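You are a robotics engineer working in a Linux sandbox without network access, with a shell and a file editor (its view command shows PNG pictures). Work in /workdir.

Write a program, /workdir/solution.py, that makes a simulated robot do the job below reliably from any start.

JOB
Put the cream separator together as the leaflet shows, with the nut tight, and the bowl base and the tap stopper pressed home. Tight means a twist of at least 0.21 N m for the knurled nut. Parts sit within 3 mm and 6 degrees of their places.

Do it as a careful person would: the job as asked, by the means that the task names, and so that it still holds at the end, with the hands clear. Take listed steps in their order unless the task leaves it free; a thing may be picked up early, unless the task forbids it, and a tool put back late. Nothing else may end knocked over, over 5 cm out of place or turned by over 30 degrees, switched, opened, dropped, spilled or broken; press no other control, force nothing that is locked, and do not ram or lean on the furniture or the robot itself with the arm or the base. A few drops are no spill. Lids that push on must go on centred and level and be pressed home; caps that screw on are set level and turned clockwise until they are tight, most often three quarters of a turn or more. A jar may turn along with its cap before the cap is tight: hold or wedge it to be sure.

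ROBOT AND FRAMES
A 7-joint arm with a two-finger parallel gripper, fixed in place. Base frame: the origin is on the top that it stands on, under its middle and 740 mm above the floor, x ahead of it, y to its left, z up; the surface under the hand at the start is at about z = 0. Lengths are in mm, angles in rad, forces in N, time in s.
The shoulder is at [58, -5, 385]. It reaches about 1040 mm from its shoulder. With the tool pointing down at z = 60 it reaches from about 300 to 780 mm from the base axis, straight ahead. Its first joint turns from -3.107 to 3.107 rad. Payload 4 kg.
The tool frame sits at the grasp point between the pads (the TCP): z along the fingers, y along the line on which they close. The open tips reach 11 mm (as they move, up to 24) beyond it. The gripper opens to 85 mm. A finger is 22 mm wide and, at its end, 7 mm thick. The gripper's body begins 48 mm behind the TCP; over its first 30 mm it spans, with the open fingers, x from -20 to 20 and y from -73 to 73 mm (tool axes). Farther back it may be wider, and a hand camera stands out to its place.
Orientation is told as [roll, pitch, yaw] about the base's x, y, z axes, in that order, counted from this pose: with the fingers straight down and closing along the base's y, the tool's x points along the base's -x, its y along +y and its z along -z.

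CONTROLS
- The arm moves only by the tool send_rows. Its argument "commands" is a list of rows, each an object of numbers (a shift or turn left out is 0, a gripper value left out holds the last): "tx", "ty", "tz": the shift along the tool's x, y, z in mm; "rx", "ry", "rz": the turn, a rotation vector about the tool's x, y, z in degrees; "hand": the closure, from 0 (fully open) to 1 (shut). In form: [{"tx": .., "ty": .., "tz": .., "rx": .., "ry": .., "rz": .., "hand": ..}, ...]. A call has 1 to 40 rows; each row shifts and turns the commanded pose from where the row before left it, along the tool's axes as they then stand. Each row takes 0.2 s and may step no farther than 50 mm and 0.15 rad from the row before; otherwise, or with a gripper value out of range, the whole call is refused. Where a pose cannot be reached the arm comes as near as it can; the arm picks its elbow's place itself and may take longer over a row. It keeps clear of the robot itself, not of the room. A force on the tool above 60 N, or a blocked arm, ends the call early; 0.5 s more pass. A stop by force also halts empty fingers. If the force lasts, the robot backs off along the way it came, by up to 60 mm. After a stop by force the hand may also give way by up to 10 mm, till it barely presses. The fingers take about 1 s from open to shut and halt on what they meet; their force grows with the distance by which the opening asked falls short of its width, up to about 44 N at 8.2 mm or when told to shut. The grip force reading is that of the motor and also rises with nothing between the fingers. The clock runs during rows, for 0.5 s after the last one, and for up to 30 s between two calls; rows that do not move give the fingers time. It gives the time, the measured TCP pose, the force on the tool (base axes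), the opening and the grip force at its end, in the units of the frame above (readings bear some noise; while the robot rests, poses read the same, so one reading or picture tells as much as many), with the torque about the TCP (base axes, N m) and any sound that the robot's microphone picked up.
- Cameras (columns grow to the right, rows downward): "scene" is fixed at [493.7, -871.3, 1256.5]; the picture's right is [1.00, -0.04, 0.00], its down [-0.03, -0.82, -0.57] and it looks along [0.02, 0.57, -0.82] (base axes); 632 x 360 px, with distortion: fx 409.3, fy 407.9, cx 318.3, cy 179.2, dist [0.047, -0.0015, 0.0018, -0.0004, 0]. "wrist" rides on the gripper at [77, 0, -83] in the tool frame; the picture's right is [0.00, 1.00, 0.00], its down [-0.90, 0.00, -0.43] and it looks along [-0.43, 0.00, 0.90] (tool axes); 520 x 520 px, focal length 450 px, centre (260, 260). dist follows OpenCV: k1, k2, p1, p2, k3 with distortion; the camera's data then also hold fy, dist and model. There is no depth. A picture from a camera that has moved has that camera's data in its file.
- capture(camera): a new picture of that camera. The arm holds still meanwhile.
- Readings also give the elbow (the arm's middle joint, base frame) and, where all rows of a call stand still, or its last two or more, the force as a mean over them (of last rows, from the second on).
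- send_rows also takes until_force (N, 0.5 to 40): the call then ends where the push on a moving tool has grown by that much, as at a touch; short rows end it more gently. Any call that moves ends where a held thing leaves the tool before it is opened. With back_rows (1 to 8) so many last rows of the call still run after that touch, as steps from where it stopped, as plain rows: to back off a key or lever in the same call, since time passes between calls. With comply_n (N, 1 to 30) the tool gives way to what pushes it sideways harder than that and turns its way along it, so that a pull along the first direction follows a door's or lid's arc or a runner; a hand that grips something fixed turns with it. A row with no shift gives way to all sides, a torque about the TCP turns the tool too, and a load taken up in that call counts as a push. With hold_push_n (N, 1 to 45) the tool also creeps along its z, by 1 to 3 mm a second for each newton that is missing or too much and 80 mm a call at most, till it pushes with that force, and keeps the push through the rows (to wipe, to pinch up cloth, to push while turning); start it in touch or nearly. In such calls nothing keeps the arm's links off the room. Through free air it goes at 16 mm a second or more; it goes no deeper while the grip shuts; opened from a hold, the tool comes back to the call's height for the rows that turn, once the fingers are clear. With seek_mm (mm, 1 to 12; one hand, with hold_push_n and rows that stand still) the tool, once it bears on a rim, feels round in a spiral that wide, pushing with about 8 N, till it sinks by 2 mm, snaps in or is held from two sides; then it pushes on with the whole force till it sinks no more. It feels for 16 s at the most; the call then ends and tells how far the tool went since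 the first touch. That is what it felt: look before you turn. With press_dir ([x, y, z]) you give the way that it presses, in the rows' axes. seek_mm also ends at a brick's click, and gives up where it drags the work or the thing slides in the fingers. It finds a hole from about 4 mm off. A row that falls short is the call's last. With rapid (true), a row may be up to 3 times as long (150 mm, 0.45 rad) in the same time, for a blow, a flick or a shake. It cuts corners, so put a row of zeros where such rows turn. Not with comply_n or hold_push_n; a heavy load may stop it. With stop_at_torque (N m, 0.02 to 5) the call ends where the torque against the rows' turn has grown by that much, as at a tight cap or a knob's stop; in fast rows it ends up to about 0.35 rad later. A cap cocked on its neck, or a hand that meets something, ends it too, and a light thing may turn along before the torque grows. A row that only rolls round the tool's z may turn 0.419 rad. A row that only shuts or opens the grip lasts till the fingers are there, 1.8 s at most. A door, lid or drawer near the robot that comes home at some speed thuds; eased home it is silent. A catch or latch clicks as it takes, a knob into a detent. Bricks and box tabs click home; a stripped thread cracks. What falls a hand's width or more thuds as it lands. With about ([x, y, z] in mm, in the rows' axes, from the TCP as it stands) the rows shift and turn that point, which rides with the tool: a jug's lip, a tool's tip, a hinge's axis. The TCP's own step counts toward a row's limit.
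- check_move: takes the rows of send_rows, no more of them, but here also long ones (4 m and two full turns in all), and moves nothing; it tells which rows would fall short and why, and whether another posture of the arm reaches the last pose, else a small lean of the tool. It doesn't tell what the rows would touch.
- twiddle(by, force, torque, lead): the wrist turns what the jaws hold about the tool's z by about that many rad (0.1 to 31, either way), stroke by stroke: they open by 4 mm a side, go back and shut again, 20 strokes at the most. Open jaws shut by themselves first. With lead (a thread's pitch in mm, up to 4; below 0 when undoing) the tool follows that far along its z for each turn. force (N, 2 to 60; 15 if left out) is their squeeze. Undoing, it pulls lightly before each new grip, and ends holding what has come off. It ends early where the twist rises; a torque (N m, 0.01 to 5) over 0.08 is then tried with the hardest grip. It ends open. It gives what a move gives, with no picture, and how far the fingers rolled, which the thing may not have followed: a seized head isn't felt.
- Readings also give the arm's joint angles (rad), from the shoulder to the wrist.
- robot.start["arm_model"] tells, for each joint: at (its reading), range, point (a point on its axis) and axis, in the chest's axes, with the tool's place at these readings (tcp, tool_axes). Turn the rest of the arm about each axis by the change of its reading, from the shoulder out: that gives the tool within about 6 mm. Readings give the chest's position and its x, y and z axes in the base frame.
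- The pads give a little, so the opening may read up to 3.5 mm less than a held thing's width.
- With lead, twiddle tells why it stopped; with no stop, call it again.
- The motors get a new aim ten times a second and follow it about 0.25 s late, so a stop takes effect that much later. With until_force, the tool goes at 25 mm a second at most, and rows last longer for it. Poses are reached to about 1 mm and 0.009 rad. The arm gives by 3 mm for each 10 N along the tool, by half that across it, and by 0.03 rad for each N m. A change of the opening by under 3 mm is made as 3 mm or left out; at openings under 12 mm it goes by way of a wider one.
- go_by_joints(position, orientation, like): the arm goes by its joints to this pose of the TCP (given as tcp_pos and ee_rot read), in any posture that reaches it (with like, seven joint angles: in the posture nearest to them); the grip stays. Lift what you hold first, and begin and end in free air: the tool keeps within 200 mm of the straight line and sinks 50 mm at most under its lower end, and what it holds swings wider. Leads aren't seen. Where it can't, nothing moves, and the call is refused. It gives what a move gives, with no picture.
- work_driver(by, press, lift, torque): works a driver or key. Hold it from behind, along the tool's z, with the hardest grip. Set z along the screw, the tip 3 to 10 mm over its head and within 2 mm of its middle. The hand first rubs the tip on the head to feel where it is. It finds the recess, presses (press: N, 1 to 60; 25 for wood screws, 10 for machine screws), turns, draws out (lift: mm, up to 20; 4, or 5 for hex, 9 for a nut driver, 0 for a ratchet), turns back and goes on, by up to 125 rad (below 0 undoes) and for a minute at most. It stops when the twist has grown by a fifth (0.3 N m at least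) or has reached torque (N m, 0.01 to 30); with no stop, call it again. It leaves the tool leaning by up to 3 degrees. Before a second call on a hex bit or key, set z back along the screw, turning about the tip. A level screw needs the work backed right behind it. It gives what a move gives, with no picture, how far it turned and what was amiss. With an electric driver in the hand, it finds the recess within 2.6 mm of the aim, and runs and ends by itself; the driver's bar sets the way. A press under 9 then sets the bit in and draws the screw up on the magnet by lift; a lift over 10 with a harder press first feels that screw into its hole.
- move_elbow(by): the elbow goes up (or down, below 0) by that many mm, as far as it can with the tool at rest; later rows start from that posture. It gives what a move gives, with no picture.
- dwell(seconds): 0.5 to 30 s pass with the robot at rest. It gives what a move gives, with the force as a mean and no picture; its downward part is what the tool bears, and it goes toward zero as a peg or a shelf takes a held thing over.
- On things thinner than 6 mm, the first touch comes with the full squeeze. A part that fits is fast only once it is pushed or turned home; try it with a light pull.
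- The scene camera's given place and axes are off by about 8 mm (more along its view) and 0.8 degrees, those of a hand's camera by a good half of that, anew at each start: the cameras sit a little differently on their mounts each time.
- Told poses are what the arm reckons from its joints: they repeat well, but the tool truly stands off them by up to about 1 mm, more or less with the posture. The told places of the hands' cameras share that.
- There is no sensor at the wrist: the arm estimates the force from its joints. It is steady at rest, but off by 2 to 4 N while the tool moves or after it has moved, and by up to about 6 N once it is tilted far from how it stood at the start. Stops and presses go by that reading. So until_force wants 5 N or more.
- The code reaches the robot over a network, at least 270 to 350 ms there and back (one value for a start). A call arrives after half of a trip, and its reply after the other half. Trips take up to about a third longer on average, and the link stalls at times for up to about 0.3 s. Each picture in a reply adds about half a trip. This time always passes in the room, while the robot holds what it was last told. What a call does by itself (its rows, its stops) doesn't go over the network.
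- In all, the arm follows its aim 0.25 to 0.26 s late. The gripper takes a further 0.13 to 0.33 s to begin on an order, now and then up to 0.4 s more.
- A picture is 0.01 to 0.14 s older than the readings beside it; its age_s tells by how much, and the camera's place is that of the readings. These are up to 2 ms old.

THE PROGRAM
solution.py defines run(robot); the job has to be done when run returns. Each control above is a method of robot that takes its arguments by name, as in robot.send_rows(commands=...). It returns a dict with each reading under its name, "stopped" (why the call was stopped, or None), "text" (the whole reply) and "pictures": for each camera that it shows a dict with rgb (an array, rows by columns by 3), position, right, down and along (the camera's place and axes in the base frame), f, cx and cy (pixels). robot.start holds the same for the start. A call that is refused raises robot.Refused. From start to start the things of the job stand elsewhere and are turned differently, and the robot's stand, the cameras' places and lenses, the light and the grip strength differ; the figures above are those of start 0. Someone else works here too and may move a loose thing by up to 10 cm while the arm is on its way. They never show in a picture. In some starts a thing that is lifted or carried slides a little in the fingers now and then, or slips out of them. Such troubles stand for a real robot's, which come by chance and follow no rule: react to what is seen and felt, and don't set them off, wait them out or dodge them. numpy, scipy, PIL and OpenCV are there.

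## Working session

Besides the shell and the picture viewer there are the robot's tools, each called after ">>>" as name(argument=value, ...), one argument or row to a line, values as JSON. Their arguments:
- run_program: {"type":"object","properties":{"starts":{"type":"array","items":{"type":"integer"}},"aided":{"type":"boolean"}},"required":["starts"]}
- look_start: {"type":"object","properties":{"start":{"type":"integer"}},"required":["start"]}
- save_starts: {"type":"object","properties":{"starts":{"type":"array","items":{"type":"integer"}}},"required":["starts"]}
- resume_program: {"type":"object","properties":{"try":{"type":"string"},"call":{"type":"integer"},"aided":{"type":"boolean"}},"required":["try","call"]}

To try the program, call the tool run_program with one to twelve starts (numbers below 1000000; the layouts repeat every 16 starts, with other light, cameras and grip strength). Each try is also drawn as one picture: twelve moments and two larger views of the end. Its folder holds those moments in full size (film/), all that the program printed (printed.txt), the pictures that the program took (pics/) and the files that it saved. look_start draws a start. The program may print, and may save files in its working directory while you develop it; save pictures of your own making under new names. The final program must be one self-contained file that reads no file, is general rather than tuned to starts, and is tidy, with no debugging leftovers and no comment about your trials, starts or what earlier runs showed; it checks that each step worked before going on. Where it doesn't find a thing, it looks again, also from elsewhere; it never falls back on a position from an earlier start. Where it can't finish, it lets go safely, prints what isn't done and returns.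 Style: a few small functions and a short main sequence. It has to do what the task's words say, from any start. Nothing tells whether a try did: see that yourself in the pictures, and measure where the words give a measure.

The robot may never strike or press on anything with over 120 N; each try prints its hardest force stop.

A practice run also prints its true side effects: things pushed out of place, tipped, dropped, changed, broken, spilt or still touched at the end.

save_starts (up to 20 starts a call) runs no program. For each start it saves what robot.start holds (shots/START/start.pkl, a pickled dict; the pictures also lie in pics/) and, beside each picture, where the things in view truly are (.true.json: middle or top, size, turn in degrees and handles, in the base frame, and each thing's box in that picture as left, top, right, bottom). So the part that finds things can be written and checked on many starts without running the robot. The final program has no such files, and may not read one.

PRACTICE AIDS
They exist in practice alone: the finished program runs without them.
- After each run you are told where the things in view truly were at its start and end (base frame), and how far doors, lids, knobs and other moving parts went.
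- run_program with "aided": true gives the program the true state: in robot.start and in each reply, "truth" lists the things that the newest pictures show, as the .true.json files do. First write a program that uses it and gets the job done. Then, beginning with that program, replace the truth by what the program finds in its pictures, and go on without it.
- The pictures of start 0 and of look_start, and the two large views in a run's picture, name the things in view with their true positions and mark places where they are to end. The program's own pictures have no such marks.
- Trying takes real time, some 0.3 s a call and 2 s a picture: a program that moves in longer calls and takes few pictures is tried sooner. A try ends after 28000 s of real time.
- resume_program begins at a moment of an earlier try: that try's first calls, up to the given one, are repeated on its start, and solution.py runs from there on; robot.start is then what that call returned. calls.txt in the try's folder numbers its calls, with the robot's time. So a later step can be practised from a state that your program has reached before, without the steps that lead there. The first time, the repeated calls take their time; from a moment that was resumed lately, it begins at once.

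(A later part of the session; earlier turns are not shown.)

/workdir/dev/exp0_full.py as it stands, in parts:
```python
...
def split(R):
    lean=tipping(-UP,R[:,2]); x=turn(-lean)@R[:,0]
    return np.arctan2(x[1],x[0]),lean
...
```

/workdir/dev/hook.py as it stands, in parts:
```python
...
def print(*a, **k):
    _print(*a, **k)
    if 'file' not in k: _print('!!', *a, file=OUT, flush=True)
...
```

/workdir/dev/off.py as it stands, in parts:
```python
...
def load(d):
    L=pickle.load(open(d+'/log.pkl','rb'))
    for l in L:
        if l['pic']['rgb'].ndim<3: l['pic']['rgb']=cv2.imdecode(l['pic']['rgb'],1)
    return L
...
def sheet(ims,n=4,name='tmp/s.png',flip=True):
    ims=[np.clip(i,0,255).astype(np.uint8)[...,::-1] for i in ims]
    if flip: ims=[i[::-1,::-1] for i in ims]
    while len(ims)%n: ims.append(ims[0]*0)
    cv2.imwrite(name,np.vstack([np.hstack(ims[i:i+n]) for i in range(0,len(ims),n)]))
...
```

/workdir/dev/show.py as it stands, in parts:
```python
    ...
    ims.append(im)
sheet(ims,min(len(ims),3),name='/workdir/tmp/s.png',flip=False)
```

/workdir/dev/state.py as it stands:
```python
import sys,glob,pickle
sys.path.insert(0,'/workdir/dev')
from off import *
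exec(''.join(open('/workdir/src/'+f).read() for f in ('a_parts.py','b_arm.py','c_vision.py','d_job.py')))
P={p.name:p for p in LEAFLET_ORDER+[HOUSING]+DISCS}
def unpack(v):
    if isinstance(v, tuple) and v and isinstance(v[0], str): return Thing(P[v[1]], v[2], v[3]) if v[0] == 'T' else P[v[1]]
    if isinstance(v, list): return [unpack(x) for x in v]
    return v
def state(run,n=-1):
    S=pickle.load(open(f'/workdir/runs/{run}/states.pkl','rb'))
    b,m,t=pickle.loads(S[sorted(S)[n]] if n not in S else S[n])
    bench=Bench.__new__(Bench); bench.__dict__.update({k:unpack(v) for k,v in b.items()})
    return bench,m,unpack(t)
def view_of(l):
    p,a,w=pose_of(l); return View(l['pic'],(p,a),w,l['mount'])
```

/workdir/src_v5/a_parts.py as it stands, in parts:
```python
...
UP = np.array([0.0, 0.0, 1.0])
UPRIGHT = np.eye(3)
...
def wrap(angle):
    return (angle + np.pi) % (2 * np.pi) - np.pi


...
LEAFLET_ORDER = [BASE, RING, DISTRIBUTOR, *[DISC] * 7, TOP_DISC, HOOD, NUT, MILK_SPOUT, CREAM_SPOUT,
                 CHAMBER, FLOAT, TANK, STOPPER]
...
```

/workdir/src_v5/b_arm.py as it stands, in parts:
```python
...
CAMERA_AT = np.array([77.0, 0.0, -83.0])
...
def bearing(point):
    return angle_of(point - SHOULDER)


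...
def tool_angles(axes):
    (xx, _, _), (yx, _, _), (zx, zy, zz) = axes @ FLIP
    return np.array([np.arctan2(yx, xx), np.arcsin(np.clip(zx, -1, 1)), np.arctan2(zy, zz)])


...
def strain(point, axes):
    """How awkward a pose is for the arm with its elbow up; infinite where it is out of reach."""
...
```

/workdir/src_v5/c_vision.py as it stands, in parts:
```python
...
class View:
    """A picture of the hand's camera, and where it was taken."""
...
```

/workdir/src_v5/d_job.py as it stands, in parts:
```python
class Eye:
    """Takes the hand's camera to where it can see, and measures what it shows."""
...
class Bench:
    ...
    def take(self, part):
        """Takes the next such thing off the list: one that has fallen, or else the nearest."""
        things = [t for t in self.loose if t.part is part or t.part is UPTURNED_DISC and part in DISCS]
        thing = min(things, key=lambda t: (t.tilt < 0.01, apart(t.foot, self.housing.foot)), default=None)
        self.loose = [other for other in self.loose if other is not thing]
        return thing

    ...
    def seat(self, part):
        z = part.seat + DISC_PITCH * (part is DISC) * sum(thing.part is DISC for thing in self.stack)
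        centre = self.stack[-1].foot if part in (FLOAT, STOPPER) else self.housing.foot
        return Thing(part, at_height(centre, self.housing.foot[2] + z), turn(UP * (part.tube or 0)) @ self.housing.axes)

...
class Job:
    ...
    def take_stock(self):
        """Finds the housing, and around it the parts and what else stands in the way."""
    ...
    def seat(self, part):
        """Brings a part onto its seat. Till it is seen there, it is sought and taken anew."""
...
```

>>> run_program(
  starts=[73,74,75,76,77,78,79,80,81,82,83,84],
)

```text
start 73: the program ran to its end; ended at 1878 s after 954 calls; force stops 0; side effects: none; picture: runs/056_start73/film.png
truly, at the start (base frame, mm): sealing ring middle [328.0, -419.0, 20.0], turned 44.0 degrees; milk distributor middle [684.0, -30.0, 28.0], turned -157.0 degrees; bowl disc middle [387.0, -368.0, 27.0], turned 44.0 degrees; bowl disc middle [443.0, -314.0, 27.0], turned 44.0 degrees; bowl disc middle [499.0, -259.0, 27.0], turned 44.0 degrees; bowl disc middle [555.0, -205.0, 27.0], turned 44.0 degrees; bowl disc middle [334.0, -314.0, 27.0], turned 44.0 degrees; bowl disc middle [390.0, -259.0, 27.0], turned 44.0 degrees; bowl disc middle [446.0, -205.0, 27.0], turned 44.0 degrees; top disc middle [502.0, -151.0, 31.0], turned 44.0 degrees; bowl hood middle [749.0, 42.0, 34.0], turned 46.0 degrees; milk spout middle [578.0, 173.0, 21.0], turned 38.0 degrees; cream spout middle [724.0, 274.0, 23.0], turned 44.0 degrees; float chamber middle [393.0, 0.0, 19.0], turned 116.0 degrees; float middle [888.0, 300.0, 12.0], turned -56.0 degrees; milk tank middle [229.0, -144.0, 37.0], turned 35.0 degrees
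truly, at the end (base frame, mm): milk spout middle [505.0, 18.0, 92.0], turned 165.0 degrees; cream spout middle [539.0, 61.0, 128.0], turned -60.0 degrees; float chamber middle [513.0, 47.0, 162.0], turned 115.0 degrees; milk tank middle [513.0, 47.0, 210.0], turned 169.0 degrees; tap stopper middle [424.0, 49.0, 9.0], turned -6.0 degrees; cream separator leaflet middle [290.0, 227.0, 133.0], turned 46.0 degrees
bowl disc: it would not go down in its place
bowl hood: the fingers missed it
tap stopper: it slipped out of the fingers
tap stopper: it is not where it was
tap stopper: it is not where it was
tap stopper: it is not where it was
tap stopper: it is not where it was
tap stopper: it is out of reach
tap stopper: it is not where it was
tap stopper: it is out of reach
Stopped: the tap stopper could not be put in. Not done: tap stopper.

start 74: the program ran to its end; ended at 1825 s after 827 calls; force stops 0; side effects: none; picture: runs/056_start74/film.png
truly, at the start (base frame, mm): sealing ring middle [320.0, -416.0, 20.0], turned 46.0 degrees; milk distributor middle [596.0, -80.0, 28.0], turned 66.0 degrees; bowl disc middle [378.0, -363.0, 27.0], turned 46.0 degrees; bowl disc middle [432.0, -307.0, 27.0], turned 46.0 degrees; bowl disc middle [485.0, -250.0, 27.0], turned 46.0 degrees; bowl disc middle [539.0, -194.0, 27.0], turned 46.0 degrees; bowl disc middle [323.0, -311.0, 27.0], turned 46.0 degrees; bowl disc middle [377.0, -254.0, 27.0], turned 46.0 degrees; bowl disc middle [430.0, -198.0, 27.0], turned 46.0 degrees; top disc middle [484.0, -142.0, 31.0], turned 46.0 degrees; bowl hood middle [836.0, 124.0, 34.0], turned 36.0 degrees; milk spout middle [666.0, 179.0, 21.0], turned 57.0 degrees; cream spout middle [798.0, 326.0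, 23.0], turned 106.0 degrees; float chamber middle [397.0, -13.0, 19.0], turned 177.0 degrees; float middle [915.0, 199.0, 12.0], turned -83.0 degrees; milk tank middle [231.0, -164.0, 37.0], turned 48.0 degrees
truly, at the end (base frame, mm): milk spout middle [504.0, 18.0, 92.0], turned 163.0 degrees; cream spout middle [538.0, 61.0, 128.0], turned -62.0 degrees; float chamber middle [512.0, 47.0, 162.0], turned -152.0 degrees; milk tank middle [513.0, 48.0, 210.0], turned 166.0 degrees; tap stopper middle [513.0, 48.0, 223.0], turned -137.0 degrees; cream separator leaflet middle [304.0, 257.0, 133.0], turned 47.0 degrees
bowl disc: it would not go down in its place
bowl disc: it would not go down in its place
bowl disc: it would not go down in its place
bowl disc: it slipped out of the fingers

start 75: the program ran to its end; ended at 1256 s after 569 calls; force stops 0; side effects: none; picture: runs/056_start75/film.png
truly, at the start (base frame, mm): sealing ring middle [358.0, -406.0, 20.0], turned 47.0 degrees; milk distributor middle [458.0, -44.0, 28.0], turned 104.0 degrees; bowl disc middle [415.0, -353.0, 27.0], turned 47.0 degrees; bowl disc middle [468.0, -297.0, 27.0], turned 47.0 degrees; bowl disc middle [522.0, -240.0, 27.0], turned 47.0 degrees; bowl disc middle [576.0, -183.0, 27.0], turned 47.0 degrees; bowl disc middle [360.0, -301.0, 27.0], turned 47.0 degrees; bowl disc middle [413.0, -244.0, 27.0], turned 47.0 degrees; bowl disc middle [467.0, -188.0, 27.0], turned 47.0 degrees; top disc middle [520.0, -131.0, 31.0], turned 47.0 degrees; bowl hood middle [802.0, 95.0, 34.0], turned 40.0 degrees; milk spout middle [661.0, 156.0, 21.0], turned -50.0 degrees; cream spout middle [782.0, 325.0, 23.0], turned -128.0 degrees; float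 chamber middle [333.0, -2.0, 19.0], turned -42.0 degrees; float middle [890.0, 224.0, 12.0], turned -102.0 degrees; milk tank middle [207.0, -173.0, 37.0], turned 47.0 degrees
truly, at the end (base frame, mm): milk spout middle [505.0, 18.0, 92.0], turned 165.0 degrees; cream spout middle [539.0, 61.0, 128.0], turned -59.0 degrees; float chamber middle [514.0, 46.0, 162.0], turned -73.0 degrees; milk tank middle [514.0, 47.0, 210.0], turned 35.0 degrees; tap stopper middle [514.0, 47.0, 223.0], turned -106.0 degrees; cream separator leaflet middle [265.0, 229.0, 133.0], turned 46.0 degrees
cream spout: the fingers missed it

start 76: the program ran to its end; ended at 1182 s after 591 calls; force stops 0; side effects: none; picture: runs/056_start76/film.png
truly, at the start (base frame, mm): sealing ring middle [319.0, -391.0, 20.0], turned 43.0 degrees; milk distributor middle [558.0, -57.0, 28.0], turned -58.0 degrees; bowl disc middle [380.0, -342.0, 27.0], turned 43.0 degrees; bowl disc middle [437.0, -290.0, 27.0], turned 43.0 degrees; bowl disc middle [495.0, -237.0, 27.0], turned 43.0 degrees; bowl disc middle [552.0, -184.0, 27.0], turned 43.0 degrees; bowl disc middle [328.0, -286.0, 27.0], turned 43.0 degrees; bowl disc middle [386.0, -234.0, 27.0], turned 43.0 degrees; bowl disc middle [443.0, -181.0, 27.0], turned 43.0 degrees; top disc middle [501.0, -128.0, 31.0], turned 43.0 degrees; bowl hood middle [759.0, 83.0, 34.0], turned 36.0 degrees; milk spout middle [600.0, 198.0, 21.0], turned -139.0 degrees; cream spout middle [790.0, 333.0, 23.0], turned 33.0 degrees; float chamber middle [382.0, 12.0, 19.0], turned -141.0 degrees; float middle [875.0, 180.0, 12.0], turned 108.0 degrees; milk tank middle [247.0, -157.0, 37.0], turned 43.0 degrees
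truly, at the end (base frame, mm): milk spout middle [505.0, 18.0, 92.0], turned 163.0 degrees; cream spout middle [537.0, 61.0, 128.0], turned -60.0 degrees; float chamber middle [513.0, 47.0, 162.0], turned -125.0 degrees; milk tank middle [513.0, 48.0, 210.0], turned 137.0 degrees; tap stopper middle [513.0, 48.0, 223.0], turned -89.0 degrees; cream separator leaflet middle [319.0, 243.0, 133.0], turned 42.0 degrees
bowl disc: it would not go down in its place

start 77: the program ran to its end; ended at 1236 s after 583 calls; force stops 1, the hardest at 60 N; side effects: none; picture: runs/056_start77/film.png
truly, at the start (base frame, mm): sealing ring middle [311.0, -415.0, 20.0], turned 47.0 degrees; milk distributor middle [601.0, -9.0, 28.0], turned 39.0 degrees; bowl disc middle [368.0, -362.0, 27.0], turned 47.0 degrees; bowl disc middle [422.0, -305.0, 27.0], turned 47.0 degrees; bowl disc middle [475.0, -248.0, 27.0], turned 47.0 degrees; bowl disc middle [529.0, -191.0, 27.0], turned 47.0 degrees; bowl disc middle [313.0, -310.0, 27.0], turned 47.0 degrees; bowl disc middle [366.0, -253.0, 27.0], turned 47.0 degrees; bowl disc middle [420.0, -196.0, 27.0], turned 47.0 degrees; top disc middle [473.0, -139.0, 31.0], turned 47.0 degrees; bowl hood middle [818.0, 141.0, 34.0], turned -44.0 degrees; milk spout middle [565.0, 189.0, 21.0], turned 31.0 degrees; cream spout middle [716.0, 369.0, 23.0], turned -136.0 degrees; float chamber middle [389.0, 32.0, 19.0], turned -113.0 degrees; float middle [915.0, 185.0, 12.0], turned -72.0 degrees; milk tank middle [243.0, -153.0, 37.0], turned 63.0 degrees
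truly, at the end (base frame, mm): milk spout middle [506.0, 18.0, 92.0], turned 166.0 degrees; cream spout middle [537.0, 62.0, 128.0], turned -57.0 degrees; float chamber middle [513.0, 46.0, 162.0], turned -82.0 degrees; milk tank middle [513.0, 47.0, 210.0], turned 165.0 degrees; tap stopper middle [513.0, 47.0, 223.0], turned -101.0 degrees; cream separator leaflet middle [277.0, 218.0, 133.0], turned 42.0 degrees
cream spout: it slipped out of the fingers

start 78: the program ran to its end; ended at 2058 s after 970 calls; force stops 0; side effects: none; picture: runs/056_start78/film.png
truly, at the start (base frame, mm): sealing ring middle [274.0, -448.0, 20.0], turned 45.0 degrees; milk distributor middle [593.0, -115.0, 28.0], turned 154.0 degrees; bowl disc middle [333.0, -396.0, 27.0], turned 45.0 degrees; bowl disc middle [388.0, -340.0, 27.0], turned 45.0 degrees; bowl disc middle [443.0, -285.0, 27.0], turned 45.0 degrees; bowl disc middle [498.0, -230.0, 27.0], turned 45.0 degrees; bowl disc middle [279.0, -342.0, 27.0], turned 45.0 degrees; bowl disc middle [334.0, -287.0, 27.0], turned 45.0 degrees; bowl disc middle [389.0, -231.0, 27.0], turned 45.0 degrees; top disc middle [444.0, -176.0, 31.0], turned 45.0 degrees; bowl hood middle [764.0, 72.0, 34.0], turned 49.0 degrees; milk spout middle [595.0, 137.0, 21.0], turned -122.0 degrees; cream spout middle [772.0, 307.0, 23.0], turned 144.0 degrees; float chamber middle [338.0, -106.0, 19.0], turned 45.0 degrees; float middle [900.0, 152.0, 12.0], turned -56.0 degrees; milk tank middle [157.0, -213.0, 37.0], turned 46.0 degrees
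truly, at the end (base frame, mm): milk spout middle [470.0, -17.0, 92.0], turned 168.0 degrees; cream spout middle [503.0, 25.0, 128.0], turned -60.0 degrees; float chamber middle [478.0, 10.0, 162.0], turned 44.0 degrees; milk tank middle [477.0, 9.0, 210.0], turned 42.0 degrees; tap stopper middle [187.0, -373.0, 13.0], turned 27.0 degrees; cream separator leaflet middle [347.0, 284.0, 133.0], turned 52.0 degrees
tap stopper: the arm did not get where it was sent
tap stopper: the arm did not get where it was sent
tap stopper: the arm did not get where it was sent
tap stopper: the arm did not get where it was sent
tap stopper: the arm did not get where it was sent
tap stopper: the arm did not get where it was sent
tap stopper: it is not where it was
tap stopper: the arm did not get where it was sent
Stopped: the tap stopper could not be put in. Not done: tap stopper.

start 79: the program ran to its end; ended at 1165 s after 570 calls; force stops 0; side effects: none; picture: runs/056_start79/film.png
truly, at the start (base frame, mm): sealing ring middle [335.0, -394.0, 20.0], turned 47.0 degrees; milk distributor middle [622.0, -69.0, 28.0], turned -124.0 degrees; bowl disc middle [392.0, -341.0, 27.0], turned 47.0 degrees; bowl disc middle [446.0, -284.0, 27.0], turned 47.0 degrees; bowl disc middle [499.0, -227.0, 27.0], turned 47.0 degrees; bowl disc middle [553.0, -171.0, 27.0], turned 47.0 degrees; bowl disc middle [337.0, -288.0, 27.0], turned 47.0 degrees; bowl disc middle [391.0, -232.0, 27.0], turned 47.0 degrees; bowl disc middle [444.0, -175.0, 27.0], turned 47.0 degrees; top disc middle [498.0, -118.0, 31.0], turned 47.0 degrees; bowl hood middle [840.0, 145.0, 34.0], turned 45.0 degrees; milk spout middle [557.0, 176.0, 21.0], turned 135.0 degrees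; cream spout middle [707.0, 366.0, 23.0], turned 154.0 degrees; float chamber middle [383.0, 65.0, 19.0], turned -127.0 degrees; float middle [901.0, 215.0, 12.0], turned 131.0 degrees; milk tank middle [245.0, -109.0, 37.0], turned 51.0 degrees
truly, at the end (base frame, mm): milk spout middle [504.0, 18.0, 92.0], turned 164.0 degrees; cream spout middle [538.0, 60.0, 128.0], turned -60.0 degrees; float chamber middle [514.0, 46.0, 162.0], turned -127.0 degrees; milk tank middle [515.0, 47.0, 210.0], turned 124.0 degrees; tap stopper middle [515.0, 47.0, 223.0], turned -111.0 degrees; cream separator leaflet middle [282.0, 228.0, 133.0], turned 46.0 degrees

start 80: the program ran to its end; ended at 1125 s after 535 calls; force stops 0; side effects: none; picture: runs/056_start80/film.png
truly, at the start (base frame, mm): sealing ring middle [333.0, -416.0, 20.0], turned 48.0 degrees; milk distributor middle [424.0, 105.0, 28.0], turned 39.0 degrees; bowl disc middle [389.0, -362.0, 27.0], turned 48.0 degrees; bowl disc middle [441.0, -304.0, 27.0], turned 48.0 degrees; bowl disc middle [493.0, -246.0, 27.0], turned 48.0 degrees; bowl disc middle [546.0, -188.0, 27.0], turned 48.0 degrees; bowl disc middle [333.0, -311.0, 27.0], turned 48.0 degrees; bowl disc middle [385.0, -253.0, 27.0], turned 48.0 degrees; bowl disc middle [437.0, -195.0, 27.0], turned 48.0 degrees; top disc middle [489.0, -137.0, 31.0], turned 48.0 degrees; bowl hood middle [584.0, -52.0, 34.0], turned 51.0 degrees; milk spout middle [567.0, 175.0, 21.0], turned -72.0 degrees; cream spout middle [765.0, 390.0, 23.0], turned 140.0 degrees; float chamber middle [381.0, -66.0, 19.0], turned 47.0 degrees; float middle [901.0, 199.0, 12.0], turned 141.0 degrees; milk tank middle [244.0,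 -152.0, 37.0], turned 47.0 degrees
truly, at the end (base frame, mm): milk spout middle [505.0, 17.0, 92.0], turned 165.0 degrees; cream spout middle [537.0, 62.0, 128.0], turned -57.0 degrees; float chamber middle [513.0, 47.0, 162.0], turned 60.0 degrees; milk tank middle [514.0, 47.0, 210.0], turned 152.0 degrees; tap stopper middle [514.0, 47.0, 223.0], turned -103.0 degrees; cream separator leaflet middle [290.0, 208.0, 133.0], turned 45.0 degrees

start 81: the program ran to its end; ended at 1378 s after 649 calls; force stops 0; side effects: none; picture: runs/056_start81/film.png
truly, at the start (base frame, mm): sealing ring middle [314.0, -421.0, 20.0], turned 44.0 degrees; milk distributor middle [597.0, -61.0, 28.0], turned -9.0 degrees; bowl disc middle [373.0, -370.0, 27.0], turned 44.0 degrees; bowl disc middle [429.0, -316.0, 27.0], turned 44.0 degrees; bowl disc middle [485.0, -261.0, 27.0], turned 44.0 degrees; bowl disc middle [541.0, -207.0, 27.0], turned 44.0 degrees; bowl disc middle [320.0, -316.0, 27.0], turned 44.0 degrees; bowl disc middle [376.0, -262.0, 27.0], turned 44.0 degrees; bowl disc middle [432.0, -207.0, 27.0], turned 44.0 degrees; top disc middle [487.0, -152.0, 31.0], turned 44.0 degrees; bowl hood middle [883.0, 219.0, 34.0], turned 134.0 degrees; milk spout middle [649.0, 167.0, 21.0], turned 75.0 degrees; cream spout middle [754.0, 363.0, 23.0], turned -68.0 degrees; float chamber middle [372.0, -5.0, 19.0], turned 145.0 degrees; float middle [856.0, 112.0, 12.0], turned -52.0 degrees; milk tank middle [259.0, -162.0, 37.0], turned 51.0 degrees
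truly, at the end (base frame, mm): milk spout middle [505.0, 18.0, 92.0], turned 165.0 degrees; cream spout middle [540.0, 61.0, 128.0], turned -59.0 degrees; float chamber middle [514.0, 46.0, 162.0], turned 143.0 degrees; milk tank middle [514.0, 46.0, 210.0], turned 138.0 degrees; tap stopper middle [514.0, 46.0, 223.0], turned -90.0 degrees; cream separator leaflet middle [315.0, 257.0, 133.0], turned 51.0 degrees
bowl disc: it would not go down in its place
float: it slipped out of the fingers

start 82: the program ran to its end; ended at 1287 s after 632 calls; force stops 0; side effects: none; picture: runs/056_start82/film.png
truly, at the start (base frame, mm): sealing ring middle [517.0, -71.0, 20.0], turned 87.0 degrees; milk distributor middle [448.0, 342.0, 28.0], turned 97.0 degrees; bowl disc middle [525.0, 7.0, 27.0], turned 87.0 degrees; bowl disc middle [529.0, 85.0, 27.0], turned 87.0 degrees; bowl disc middle [532.0, 163.0, 27.0], turned 87.0 degrees; bowl disc middle [536.0, 241.0, 27.0], turned 87.0 degrees; bowl disc middle [449.0, 10.0, 27.0], turned 87.0 degrees; bowl disc middle [453.0, 88.0, 27.0], turned 87.0 degrees; bowl disc middle [456.0, 166.0, 27.0], turned 87.0 degrees; top disc middle [460.0, 244.0, 31.0], turned 87.0 degrees; bowl hood middle [511.0, 667.0, 34.0], turned 120.0 degrees; milk spout middle [307.0, 553.0, 21.0], turned -97.0 degrees; cream spout middle [298.0, 810.0, 23.0], turned -139.0 degrees; float chamber middle [294.0, 237.0, 19.0], turned 157.0 degrees; float middle [498.0, 775.0, 12.0], turned -26.0 degrees; milk tank middle [279.0, 47.0, 37.0], turned 87.0 degrees
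truly, at the end (base frame, mm): milk spout middle [345.0, 370.0, 92.0], turned -150.0 degrees; cream spout middle [338.0, 423.0, 128.0], turned -16.0 degrees; float chamber middle [330.0, 396.0, 162.0], turned 157.0 degrees; milk tank middle [330.0, 397.0, 210.0], turned -156.0 degrees; tap stopper middle [330.0, 397.0, 223.0], turned -39.0 degrees; draining board middle [491.0, 85.0, 18.0], turned 87.0 degrees
knurled nut: the fingers missed it
tap stopper: the fingers missed it

start 83: the program ran to its end; ended at 1085 s after 558 calls; force stops 0; side effects: none; picture: runs/056_start83/film.png
truly, at the start (base frame, mm): sealing ring middle [325.0, -383.0, 20.0], turned 42.0 degrees; milk distributor middle [627.0, -78.0, 28.0], turned 124.0 degrees; bowl disc middle [386.0, -335.0, 27.0], turned 42.0 degrees; bowl disc middle [445.0, -283.0, 27.0], turned 42.0 degrees; bowl disc middle [503.0, -231.0, 27.0], turned 42.0 degrees; bowl disc middle [561.0, -179.0, 27.0], turned 42.0 degrees; bowl disc middle [336.0, -278.0, 27.0], turned 42.0 degrees; bowl disc middle [394.0, -226.0, 27.0], turned 42.0 degrees; bowl disc middle [452.0, -174.0, 27.0], turned 42.0 degrees; top disc middle [510.0, -122.0, 31.0], turned 42.0 degrees; bowl hood middle [817.0, 48.0, 34.0], turned 31.0 degrees; milk spout middle [633.0, 190.0, 21.0], turned -115.0 degrees; cream spout middle [740.0, 373.0, 23.0], turned -21.0 degrees; float chamber middle [388.0, 19.0, 19.0], turned -68.0 degrees; float middle [872.0, 185.0, 12.0], turned -84.0 degrees; milk tank middle [216.0, -112.0, 37.0], turned 54.0 degrees
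truly, at the end (base frame, mm): milk spout middle [505.0, 17.0, 92.0], turned 165.0 degrees; cream spout middle [538.0, 60.0, 128.0], turned -61.0 degrees; float chamber middle [512.0, 46.0, 162.0], turned -53.0 degrees; milk tank middle [513.0, 45.0, 210.0], turned 85.0 degrees; tap stopper middle [513.0, 45.0, 223.0], turned 73.0 degrees; cream separator leaflet middle [331.0, 259.0, 133.0], turned 42.0 degrees
tap stopper: it slipped out of the fingers

start 84: the program ran to its end; ended at 1252 s after 597 calls; force stops 1, the hardest at 60 N; side effects: none; picture: runs/056_start84/film.png
truly, at the start (base frame, mm): sealing ring middle [332.0, -411.0, 20.0], turned 45.0 degrees; milk distributor middle [656.0, -102.0, 28.0], turned -98.0 degrees; bowl disc middle [390.0, -360.0, 27.0], turned 45.0 degrees; bowl disc middle [446.0, -305.0, 27.0], turned 45.0 degrees; bowl disc middle [501.0, -250.0, 27.0], turned 45.0 degrees; bowl disc middle [557.0, -196.0, 27.0], turned 45.0 degrees; bowl disc middle [337.0, -306.0, 27.0], turned 45.0 degrees; bowl disc middle [392.0, -251.0, 27.0], turned 45.0 degrees; bowl disc middle [448.0, -196.0, 27.0], turned 45.0 degrees; top disc middle [503.0, -142.0, 31.0], turned 45.0 degrees; bowl hood middle [838.0, 105.0, 34.0], turned 42.0 degrees; milk spout middle [604.0, 160.0, 21.0], turned 58.0 degrees; cream spout middle [728.0, 272.0, 23.0], turned 45.0 degrees; float chamber middle [407.0, -29.0, 19.0], turned 35.0 degrees; float middle [903.0, 207.0, 12.0], turned 51.0 degrees; milk tank middle [262.0, -172.0, 37.0], turned 50.0 degrees
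truly, at the end (base frame, mm): milk spout middle [507.0, 18.0, 92.0], turned 167.0 degrees; cream spout middle [539.0, 61.0, 128.0], turned -60.0 degrees; float chamber middle [513.0, 47.0, 162.0], turned -38.0 degrees; milk tank middle [513.0, 47.0, 210.0], turned 125.0 degrees; tap stopper middle [513.0, 47.0, 223.0], turned 96.0 degrees; cream separator leaflet middle [291.0, 218.0, 133.0], turned 47.0 degrees
milk distributor: the fingers missed it
float chamber: it slipped out of the fingers
```

```bash
cd /workdir; ls runs/056_start78 runs/056_start78/film; ls runs/056_start78/pics | sed -n '1,6p;$p'; ls runs/056_start78/pics/*.png | wc -l; cat runs/056_start78/pics/$(ls runs/056_start78/pics | grep json | tail -1); echo; sed -n '520,640p' runs/056_start78/calls.txt | awk '{printf "%s:%s:%s ", $1,$2,substr($4,1,4)}'; cat dev/off.py
```

```text
runs/056_start78:
calls.txt
film
film.png
pics
printed.txt
solution.py

runs/056_start78/film:
00_0s.png
01_54s.png
02_126s.png
03_239s.png
04_334s.png
05_514s.png
06_708s.png
07_1021s.png
08_1197s.png
09_1475s.png
10_1726s.png
11_2058s.png
000_scene.json
000_scene.png
000_wrist.json
000_wrist.png
006_wrist.json
006_wrist.png
997_wrist.png
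234
{"position": [187.9, -408.1, 230.0], "right": [-0.999, 0.0459, 0.004], "down": [0.0444, 0.9393, 0.3403], "along": [0.0119, 0.3401, -0.9403], "f": 449.7, "cx": 260.0, "cy": 260.0, "age_s": 0.103}
520:1054.6:capt 521:1068.0:send 522:1070.5:send 523:1071.9:send 524:1072.3:capt 525:1073.6:send 526:1078.7:send 527:1080.8:send 528:1083.2:send 529:1085.0:send 530:1088.4:send 531:1090.3:send 532:1091.3:send 533:1092.3:send 534:1093.8:send 535:1097.5:send 536:1097.8:capt 537:1099.3:send 538:1100.4:send 539:1106.2:send 540:1107.7:send 541:1109.0:send 542:1110.5:send 543:1114.4:send 544:1117.7:send 545:1131.2:go_b 546:1133.0:send 547:1134.6:send 548:1135.8:send 549:1136.1:capt 550:1137.7:send 551:1138.1:capt 552:1141.6:send 553:1142.8:send 554:1143.1:capt 555:1144.8:send 556:1145.1:capt 557:1147.6:send 558:1150.0:send 559:1154.2:send 560:1154.5:capt 561:1156.9:send 562:1157.3:capt 563:1159.8:send 564:1160.1:capt 565:1163.2:send 566:1163.5:capt 567:1165.9:send 568:1166.2:capt 569:1169.4:send 570:1169.7:capt 571:1172.9:send 572:1173.2:capt 573:1176.1:send 574:1176.4:capt 575:1185.7:send 576:1190.4:send 577:1191.6:send 578:1191.9:capt 579:1193.5:send 580:1193.9:capt 581:1197.2:send 582:1197.5:capt 583:1209.6:send 584:1212.9:send 585:1214.7:send 586:1215.0:capt 587:1216.2:send 588:1221.3:send 589:1223.0:send 590:1224.6:send 591:1226.6:send 592:1229.8:send 593:1231.4:send 594:1232.4:send 595:1233.4:send 596:1235.0:send 597:1238.2:send 598:1238.6:capt 599:1240.0:send 600:1241.0:send 601:1246.9:send 602:1248.4:send 603:1249.8:send 604:1251.2:send 605:1255.2:send 606:1259.0:send 607:1261.2:send 608:1263.3:send 609:1264.5:send 610:1264.9:capt 611:1266.5:send 612:1266.9:capt 613:1270.3:send 614:1271.7:send 615:1272.0:capt 616:1273.6:send 617:1273.9:capt 618:1276.5:send 619:1279.0:send 620:1290.3:go_b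 621:1291.3:send 622:1292.3:send 623:1295.5:send 624:1296.0:capt 625:1299.4:send 626:1299.8:capt 627:1302.2:send 628:1302.5:capt 629:1305.6:send 630:1306.0:capt 631:1309.1:send 632:1309.4:capt 633:1312.8:send 634:1313.1:capt 635:1316.0:send 636:1316.3:capt 637:1318.4:send 638:1318.8:capt 639:1328.3:send 640:1331.5:send import pickle,sys,time
sys.path.insert(0,'/workdir/dev')
import numpy as np,cv2
from scipy.spatial.transform import Rotation
np.set_printoptions(precision=2,suppress=True,linewidth=200)
def load(d):
    L=pickle.load(open(d+'/log.pkl','rb'))
    for l in L:
        if l['pic']['rgb'].ndim<3: l['pic']['rgb']=cv2.imdecode(l['pic']['rgb'],1)
    return L
def pose_of(l):
    r=l['r']; return np.array(r['tcp_pos'],float),Rotation.from_euler('xyz',r['ee_rot']).as_matrix()@np.diag([-1.,1,-1]),r['gripper_width']
def sheet(ims,n=4,name='tmp/s.png',flip=True):
    ims=[np.clip(i,0,255).astype(np.uint8)[...,::-1] for i in ims]
    if flip: ims=[i[::-1,::-1] for i in ims]
    while len(ims)%n: ims.append(ims[0]*0)
    cv2.imwrite(name,np.vstack([np.hstack(ims[i:i+n]) for i in range(0,len(ims),n)]))
def truth_of(L,i=0):
    T={}
    for t in L[i]['truth']:
        c=np.array(t['centre'],float); c[2]=t['foot_top_z'][0]; y=np.radians(t['yaw'])
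        if 'spout' in t['name']: c[:2]+=29*np.array([np.sin(y),-np.cos(y)])
        T.setdefault(t['name'],[]).append((c,y+np.pi/2))
    return T
```

View /workdir/runs/056_start78/film.png

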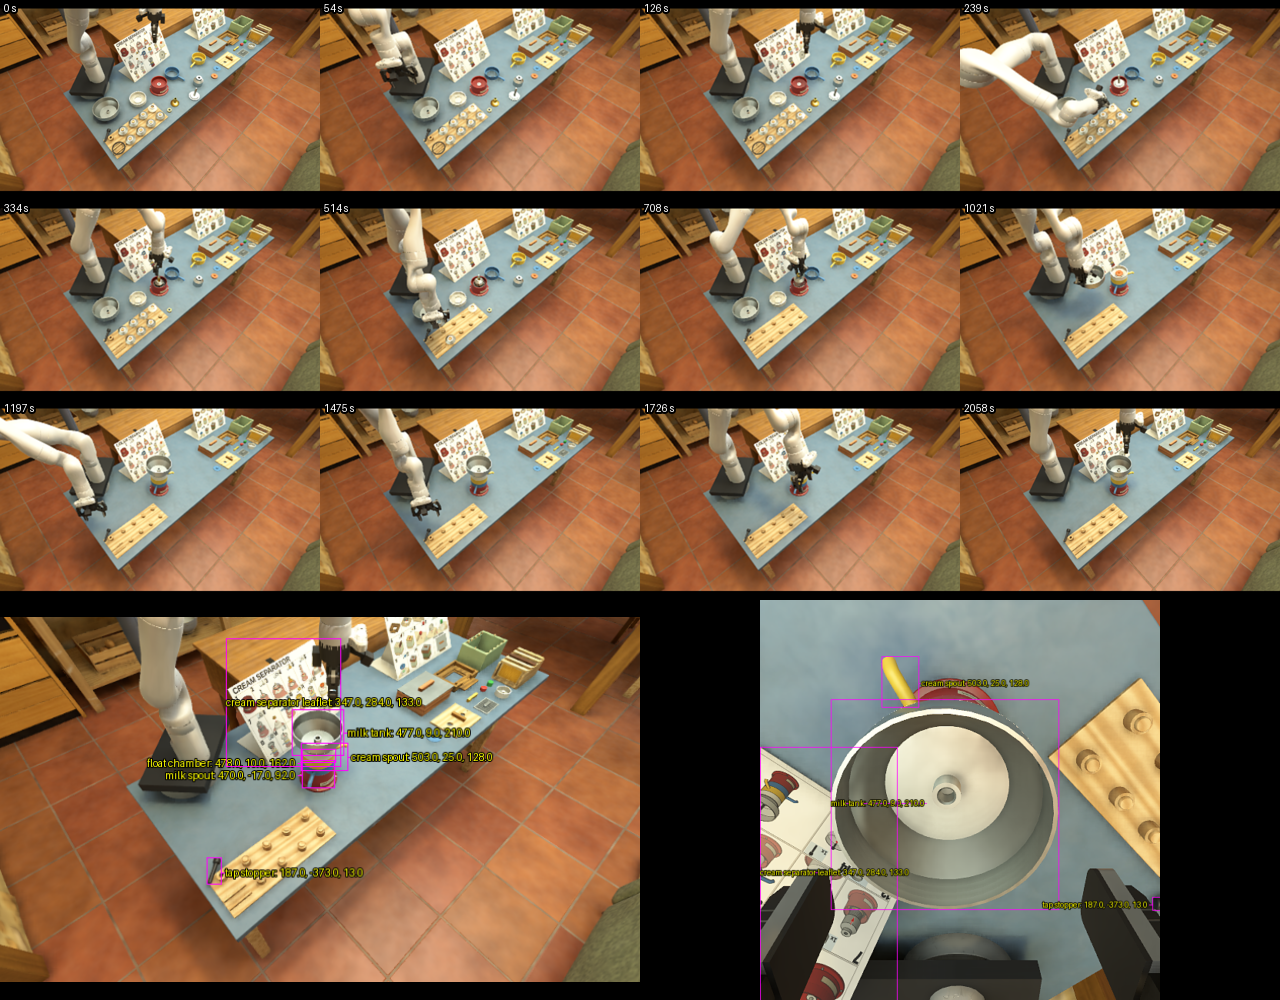

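View /workdir/runs/056_start73/film.png

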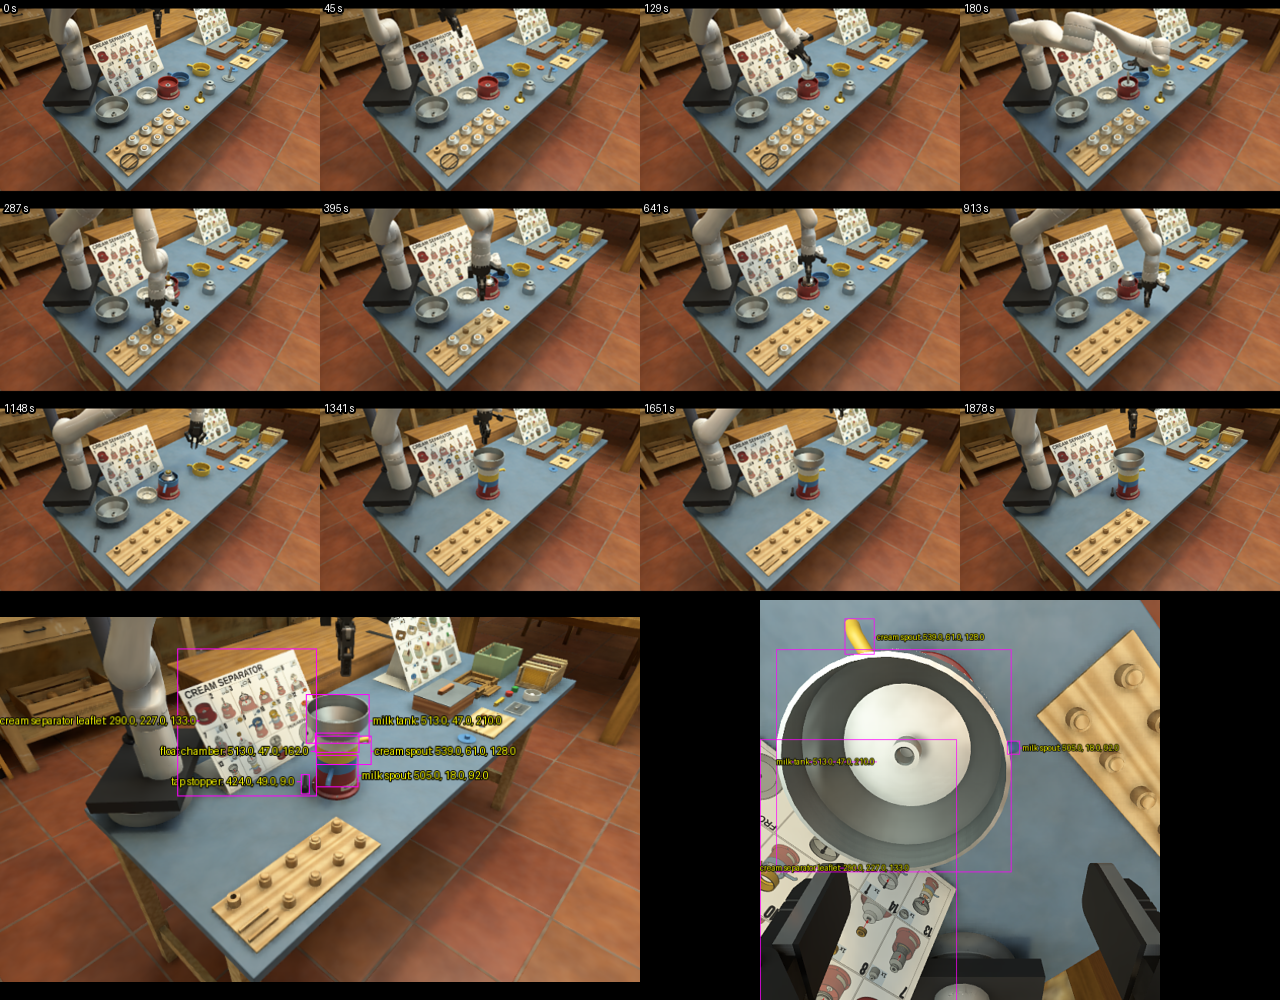

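```bash
cd /workdir; cat > dev/restate.py <<'E'
"""restate.py RUN [index of part in leaflet order] -> states.pkl rebuilt from the pictures of a clean run"""
import sys,json,os; sys.path.insert(0,'/workdir/dev')
from state import *
def pics(run):
    fs=sorted(glob.glob(f'/workdir/runs/{run}/pics/*_wrist.json'),key=lambda f:int(os.path.basename(f).split('_')[0]))[1:]
    calls=[int(l.split()[0]) for l in open(f'/workdir/runs/{run}/calls.txt') if 'capture' in l]
    assert len(fs)==len(calls),(len(fs),len(calls))
    return dict(zip(calls,fs))
CAM=np.column_stack([[0,1,0],[-0.9013,0,-0.4333],[-0.4333,0,0.9013]])
def view_from(f,mount,opening=85):
    p=json.load(open(f)); p['rgb']=cv2.imread(f[:-4]+'png')[...,::-1].copy()
    A=Rotation.from_matrix(np.column_stack([p['right'],p['down'],p['along']])@CAM.T).as_matrix()
    v=View(p,(np.array(p['position'])-A@CAMERA_AT,A),opening,mount); v.pose=(np.array(p['position'])-A@CAMERA_AT,A); v.rgb=p['rgb']
    return v
def pack(v):
    if isinstance(v, Thing): return ('T', v.part.name, v.foot, v.axes)
    if isinstance(v, Part): return ('P', v.name)
    if isinstance(v, list): return [pack(x) for x in v]
    return v
if __name__=='__main__':
    run=sys.argv[1]; k=int(sys.argv[2]) if len(sys.argv)>2 else 18
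    it=iter(pics(run).values())
    class A:
        is_wound=False; aim=(0*UP,UPRIGHT); load=None; opening=85
        def __getattr__(s,k): return lambda *a,**k: True
    job=Job.__new__(Job); job.arm=A(); job.eye=Eye(None,job.arm); job.todo=list(LEAFLET_ORDER)
    job.eye.look=lambda: view_from(next(it),job.eye.mount)
    job.take_stock(); b=job.bench
    print(run,b.housing.foot,job.eye.mount,len(b.loose))
    for part in LEAFLET_ORDER[:k]:
        b.take(part); b.stack.append(b.seat(part))
    pickle.dump({0:pickle.dumps(({n:pack(v) for n,v in b.__dict__.items()},job.eye.mount,pack(LEAFLET_ORDER[k:])))},open(f'/workdir/runs/{run}/states.pkl','wb'))
E
python3 dev/restate.py 056_start78 & python3 dev/restate.py 056_start73; wait
cat > tmp/g.py <<'E'
import sys; sys.path.insert(0,'/workdir/dev')
from restate import *
run=sys.argv[1]; b,m,t=state(run,0); F=pics(run); ims=[]
for c in map(int,sys.argv[2:]):
    v=view_from(F[c],m); p,a=v.pose; h,l,r=tool_angles(a)
    print(c,p,'swing %.2f lean %.2f roll %.2f strain %.2f'%(wrap(h-bearing(p)),l,r,strain(p,a)))
    im=np.ascontiguousarray((255*(v.rgb/255.)**0.7).astype(np.uint8)); cv2.putText(im,str(c),(5,15),0,0.6,(255,255,0),1); ims.append(im)
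sheet(ims,min(3,len(ims)),name='/workdir/tmp/s.png',flip=False)
E
python3 tmp/g.py 056_start78 518 524 530 536 586 598 2>&1 | tail -3;  sed -n '505,540p' runs/056_start78/calls.txt | awk '{printf "%s:%s:%s ", $1,$2,substr($4,1,4)}'; echo; sed -n '600,955p' runs/056_start73/calls.txt | awk '$4=="capture"{printf "%s:%s ", $1,$2}'
```

```text
056_start73 [511.68  47.28   1.38] [-2.31  0.54 -8.32  0.   -0.    0.  ] 19
056_start78 [477.57   9.91   1.03] [-0.05 -1.61  1.07 -0.    0.01  0.  ] 19
    v=view_from(F[c],m); p,a=v.pose; h,l,r=tool_angles(a)
                ~^^^
KeyError: 530
505:1026.9:send 506:1028.6:send 507:1030.0:send 508:1032.4:send 509:1033.8:send 510:1034.2:capt 511:1036.5:send 512:1036.8:capt 513:1040.5:send 514:1042.8:send 515:1044.7:send 516:1045.1:capt 517:1047.2:send 518:1047.5:capt 519:1054.3:send 520:1054.6:capt 521:1068.0:send 522:1070.5:send 523:1071.9:send 524:1072.3:capt 525:1073.6:send 526:1078.7:send 527:1080.8:send 528:1083.2:send 529:1085.0:send 530:1088.4:send 531:1090.3:send 532:1091.3:send 533:1092.3:send 534:1093.8:send 535:1097.5:send 536:1097.8:capt 537:1099.3:send 538:1100.4:send 539:1106.2:send 540:1107.7:send 
600:1246.3 606:1255.9 614:1266.7 616:1268.5 620:1277.6 628:1295.3 636:1308.0 638:1309.9 642:1318.2 650:1334.3 657:1344.5 659:1347.1 663:1356.1 665:1358.6 667:1361.0 670:1374.5 683:1399.8 685:1402.4 688:1408.3 690:1410.9 694:1419.1 696:1422.2 698:1425.0 700:1427.5 702:1430.8 704:1434.2 706:1437.5 708:1440.7 711:1450.1 713:1452.6 715:1455.3 720:1470.0 722:1472.6 725:1478.5 727:1480.6 731:1488.8 733:1492.1 735:1494.9 737:1497.8 739:1501.2 741:1503.9 743:1506.4 745:1509.7 748:1519.5 750:1522.0 752:1524.7 757:1537.8 759:1539.7 762:1544.6 764:1546.5 768:1554.0 770:1557.2 772:1560.7 774:1564.1 776:1567.6 778:1571.0 780:1574.1 782:1576.7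 785:1586.0 787:1588.4 789:1590.8 794:1601.2 796:1603.9 799:1609.5 801:1612.2 805:1620.3 807:1623.5 809:1627.0 811:1630.2 813:1633.6 815:1636.5 817:1639.0 819:1641.5 822:1649.3 824:1651.0 826:1652.8 831:1660.5 833:1662.5 836:1667.5 838:1669.3 842:1677.9 844:1681.2 846:1684.0 848:1687.5 850:1690.3 852:1693.8 854:1696.8 856:1699.5 859:1706.3 861:1708.0 863:1709.8 868:1727.6 870:1730.4 873:1736.1 875:1738.2 879:1746.0 881:1749.1 883:1751.9 885:1754.8 887:1757.5 889:1760.2 891:1762.7 893:1765.2 896:1774.4 898:1776.8 900:1779.3 905:1789.7 907:1791.7 910:1796.8 912:1798.7 916:1806.9 918:1810.1 923:1824.9 925:1827.6 927:1830.4 929:1833.8 931:1837.1 933:1840.3 936:1847.2 938:1848.9 940:1850.9 945:1864.0 947:1866.1 950:1871.1 952:1873.0 
```

```bash
cd /workdir; python3 tmp/g.py 056_start78 516 524 536 586 598 660 2>&1 | tail -7; cp tmp/s.png tmp/s78.png; python3 tmp/g.py 056_start73 711 713 715 748 785 822 859 861 863; python3 - <<'E'
import sys; sys.path.insert(0,'/workdir/dev')
from restate import *
run='056_start78'; b,m,t=state(run,0); F=pics(run)
for c in F:
    if c>520:
        p,a=view_from(F[c],m).pose; h,l,r=tool_angles(a)
        if abs(wrap(h-bearing(p)))>1.1: print(c,p,'swing %.2f lean %.2f roll %.2f strain %.2f'%(wrap(h-bearing(p)),l,r,strain(p,a)))
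E
```

```text
586 [ 191.16 -347.22  139.35] swing -0.43 lean -0.29 roll 0.00 strain 0.02
598 [ 192.39 -350.99  142.78] swing -0.41 lean -0.29 roll 0.01 strain 0.02
Traceback (most recent call last):
  File "/workdir/tmp/g.py", line 5, in <module>
    v=view_from(F[c],m); p,a=v.pose; h,l,r=tool_angles(a)
                ~^^^
KeyError: 660
711 [778.87 487.72 140.07] swing -0.05 lean 0.60 roll 0.00 strain 0.76
713 [840.8  446.04 162.68] swing 0.02 lean 0.60 roll 0.00 strain inf
715 [786.53 412.97 117.27] swing 0.03 lean 0.60 roll 0.00 strain 0.00
748 [779.51 489.13 139.62] swing -0.06 lean 0.60 roll 0.00 strain 0.87
785 [418.47  90.83 292.72] swing -0.13 lean 0.00 roll -0.00 strain 0.00
822 [631.86 415.41 329.16] swing -0.06 lean 0.30 roll -0.00 strain 0.00
859 [701.27 374.63 322.34] swing -0.07 lean 0.45 roll 0.01 strain 0.00
861 [762.49 330.03 339.44] swing 0.02 lean 0.45 roll 0.01 strain 0.21
863 [699.49 298.93 305.64] swing 0.03 lean 0.45 roll 0.00 strain 0.00
```

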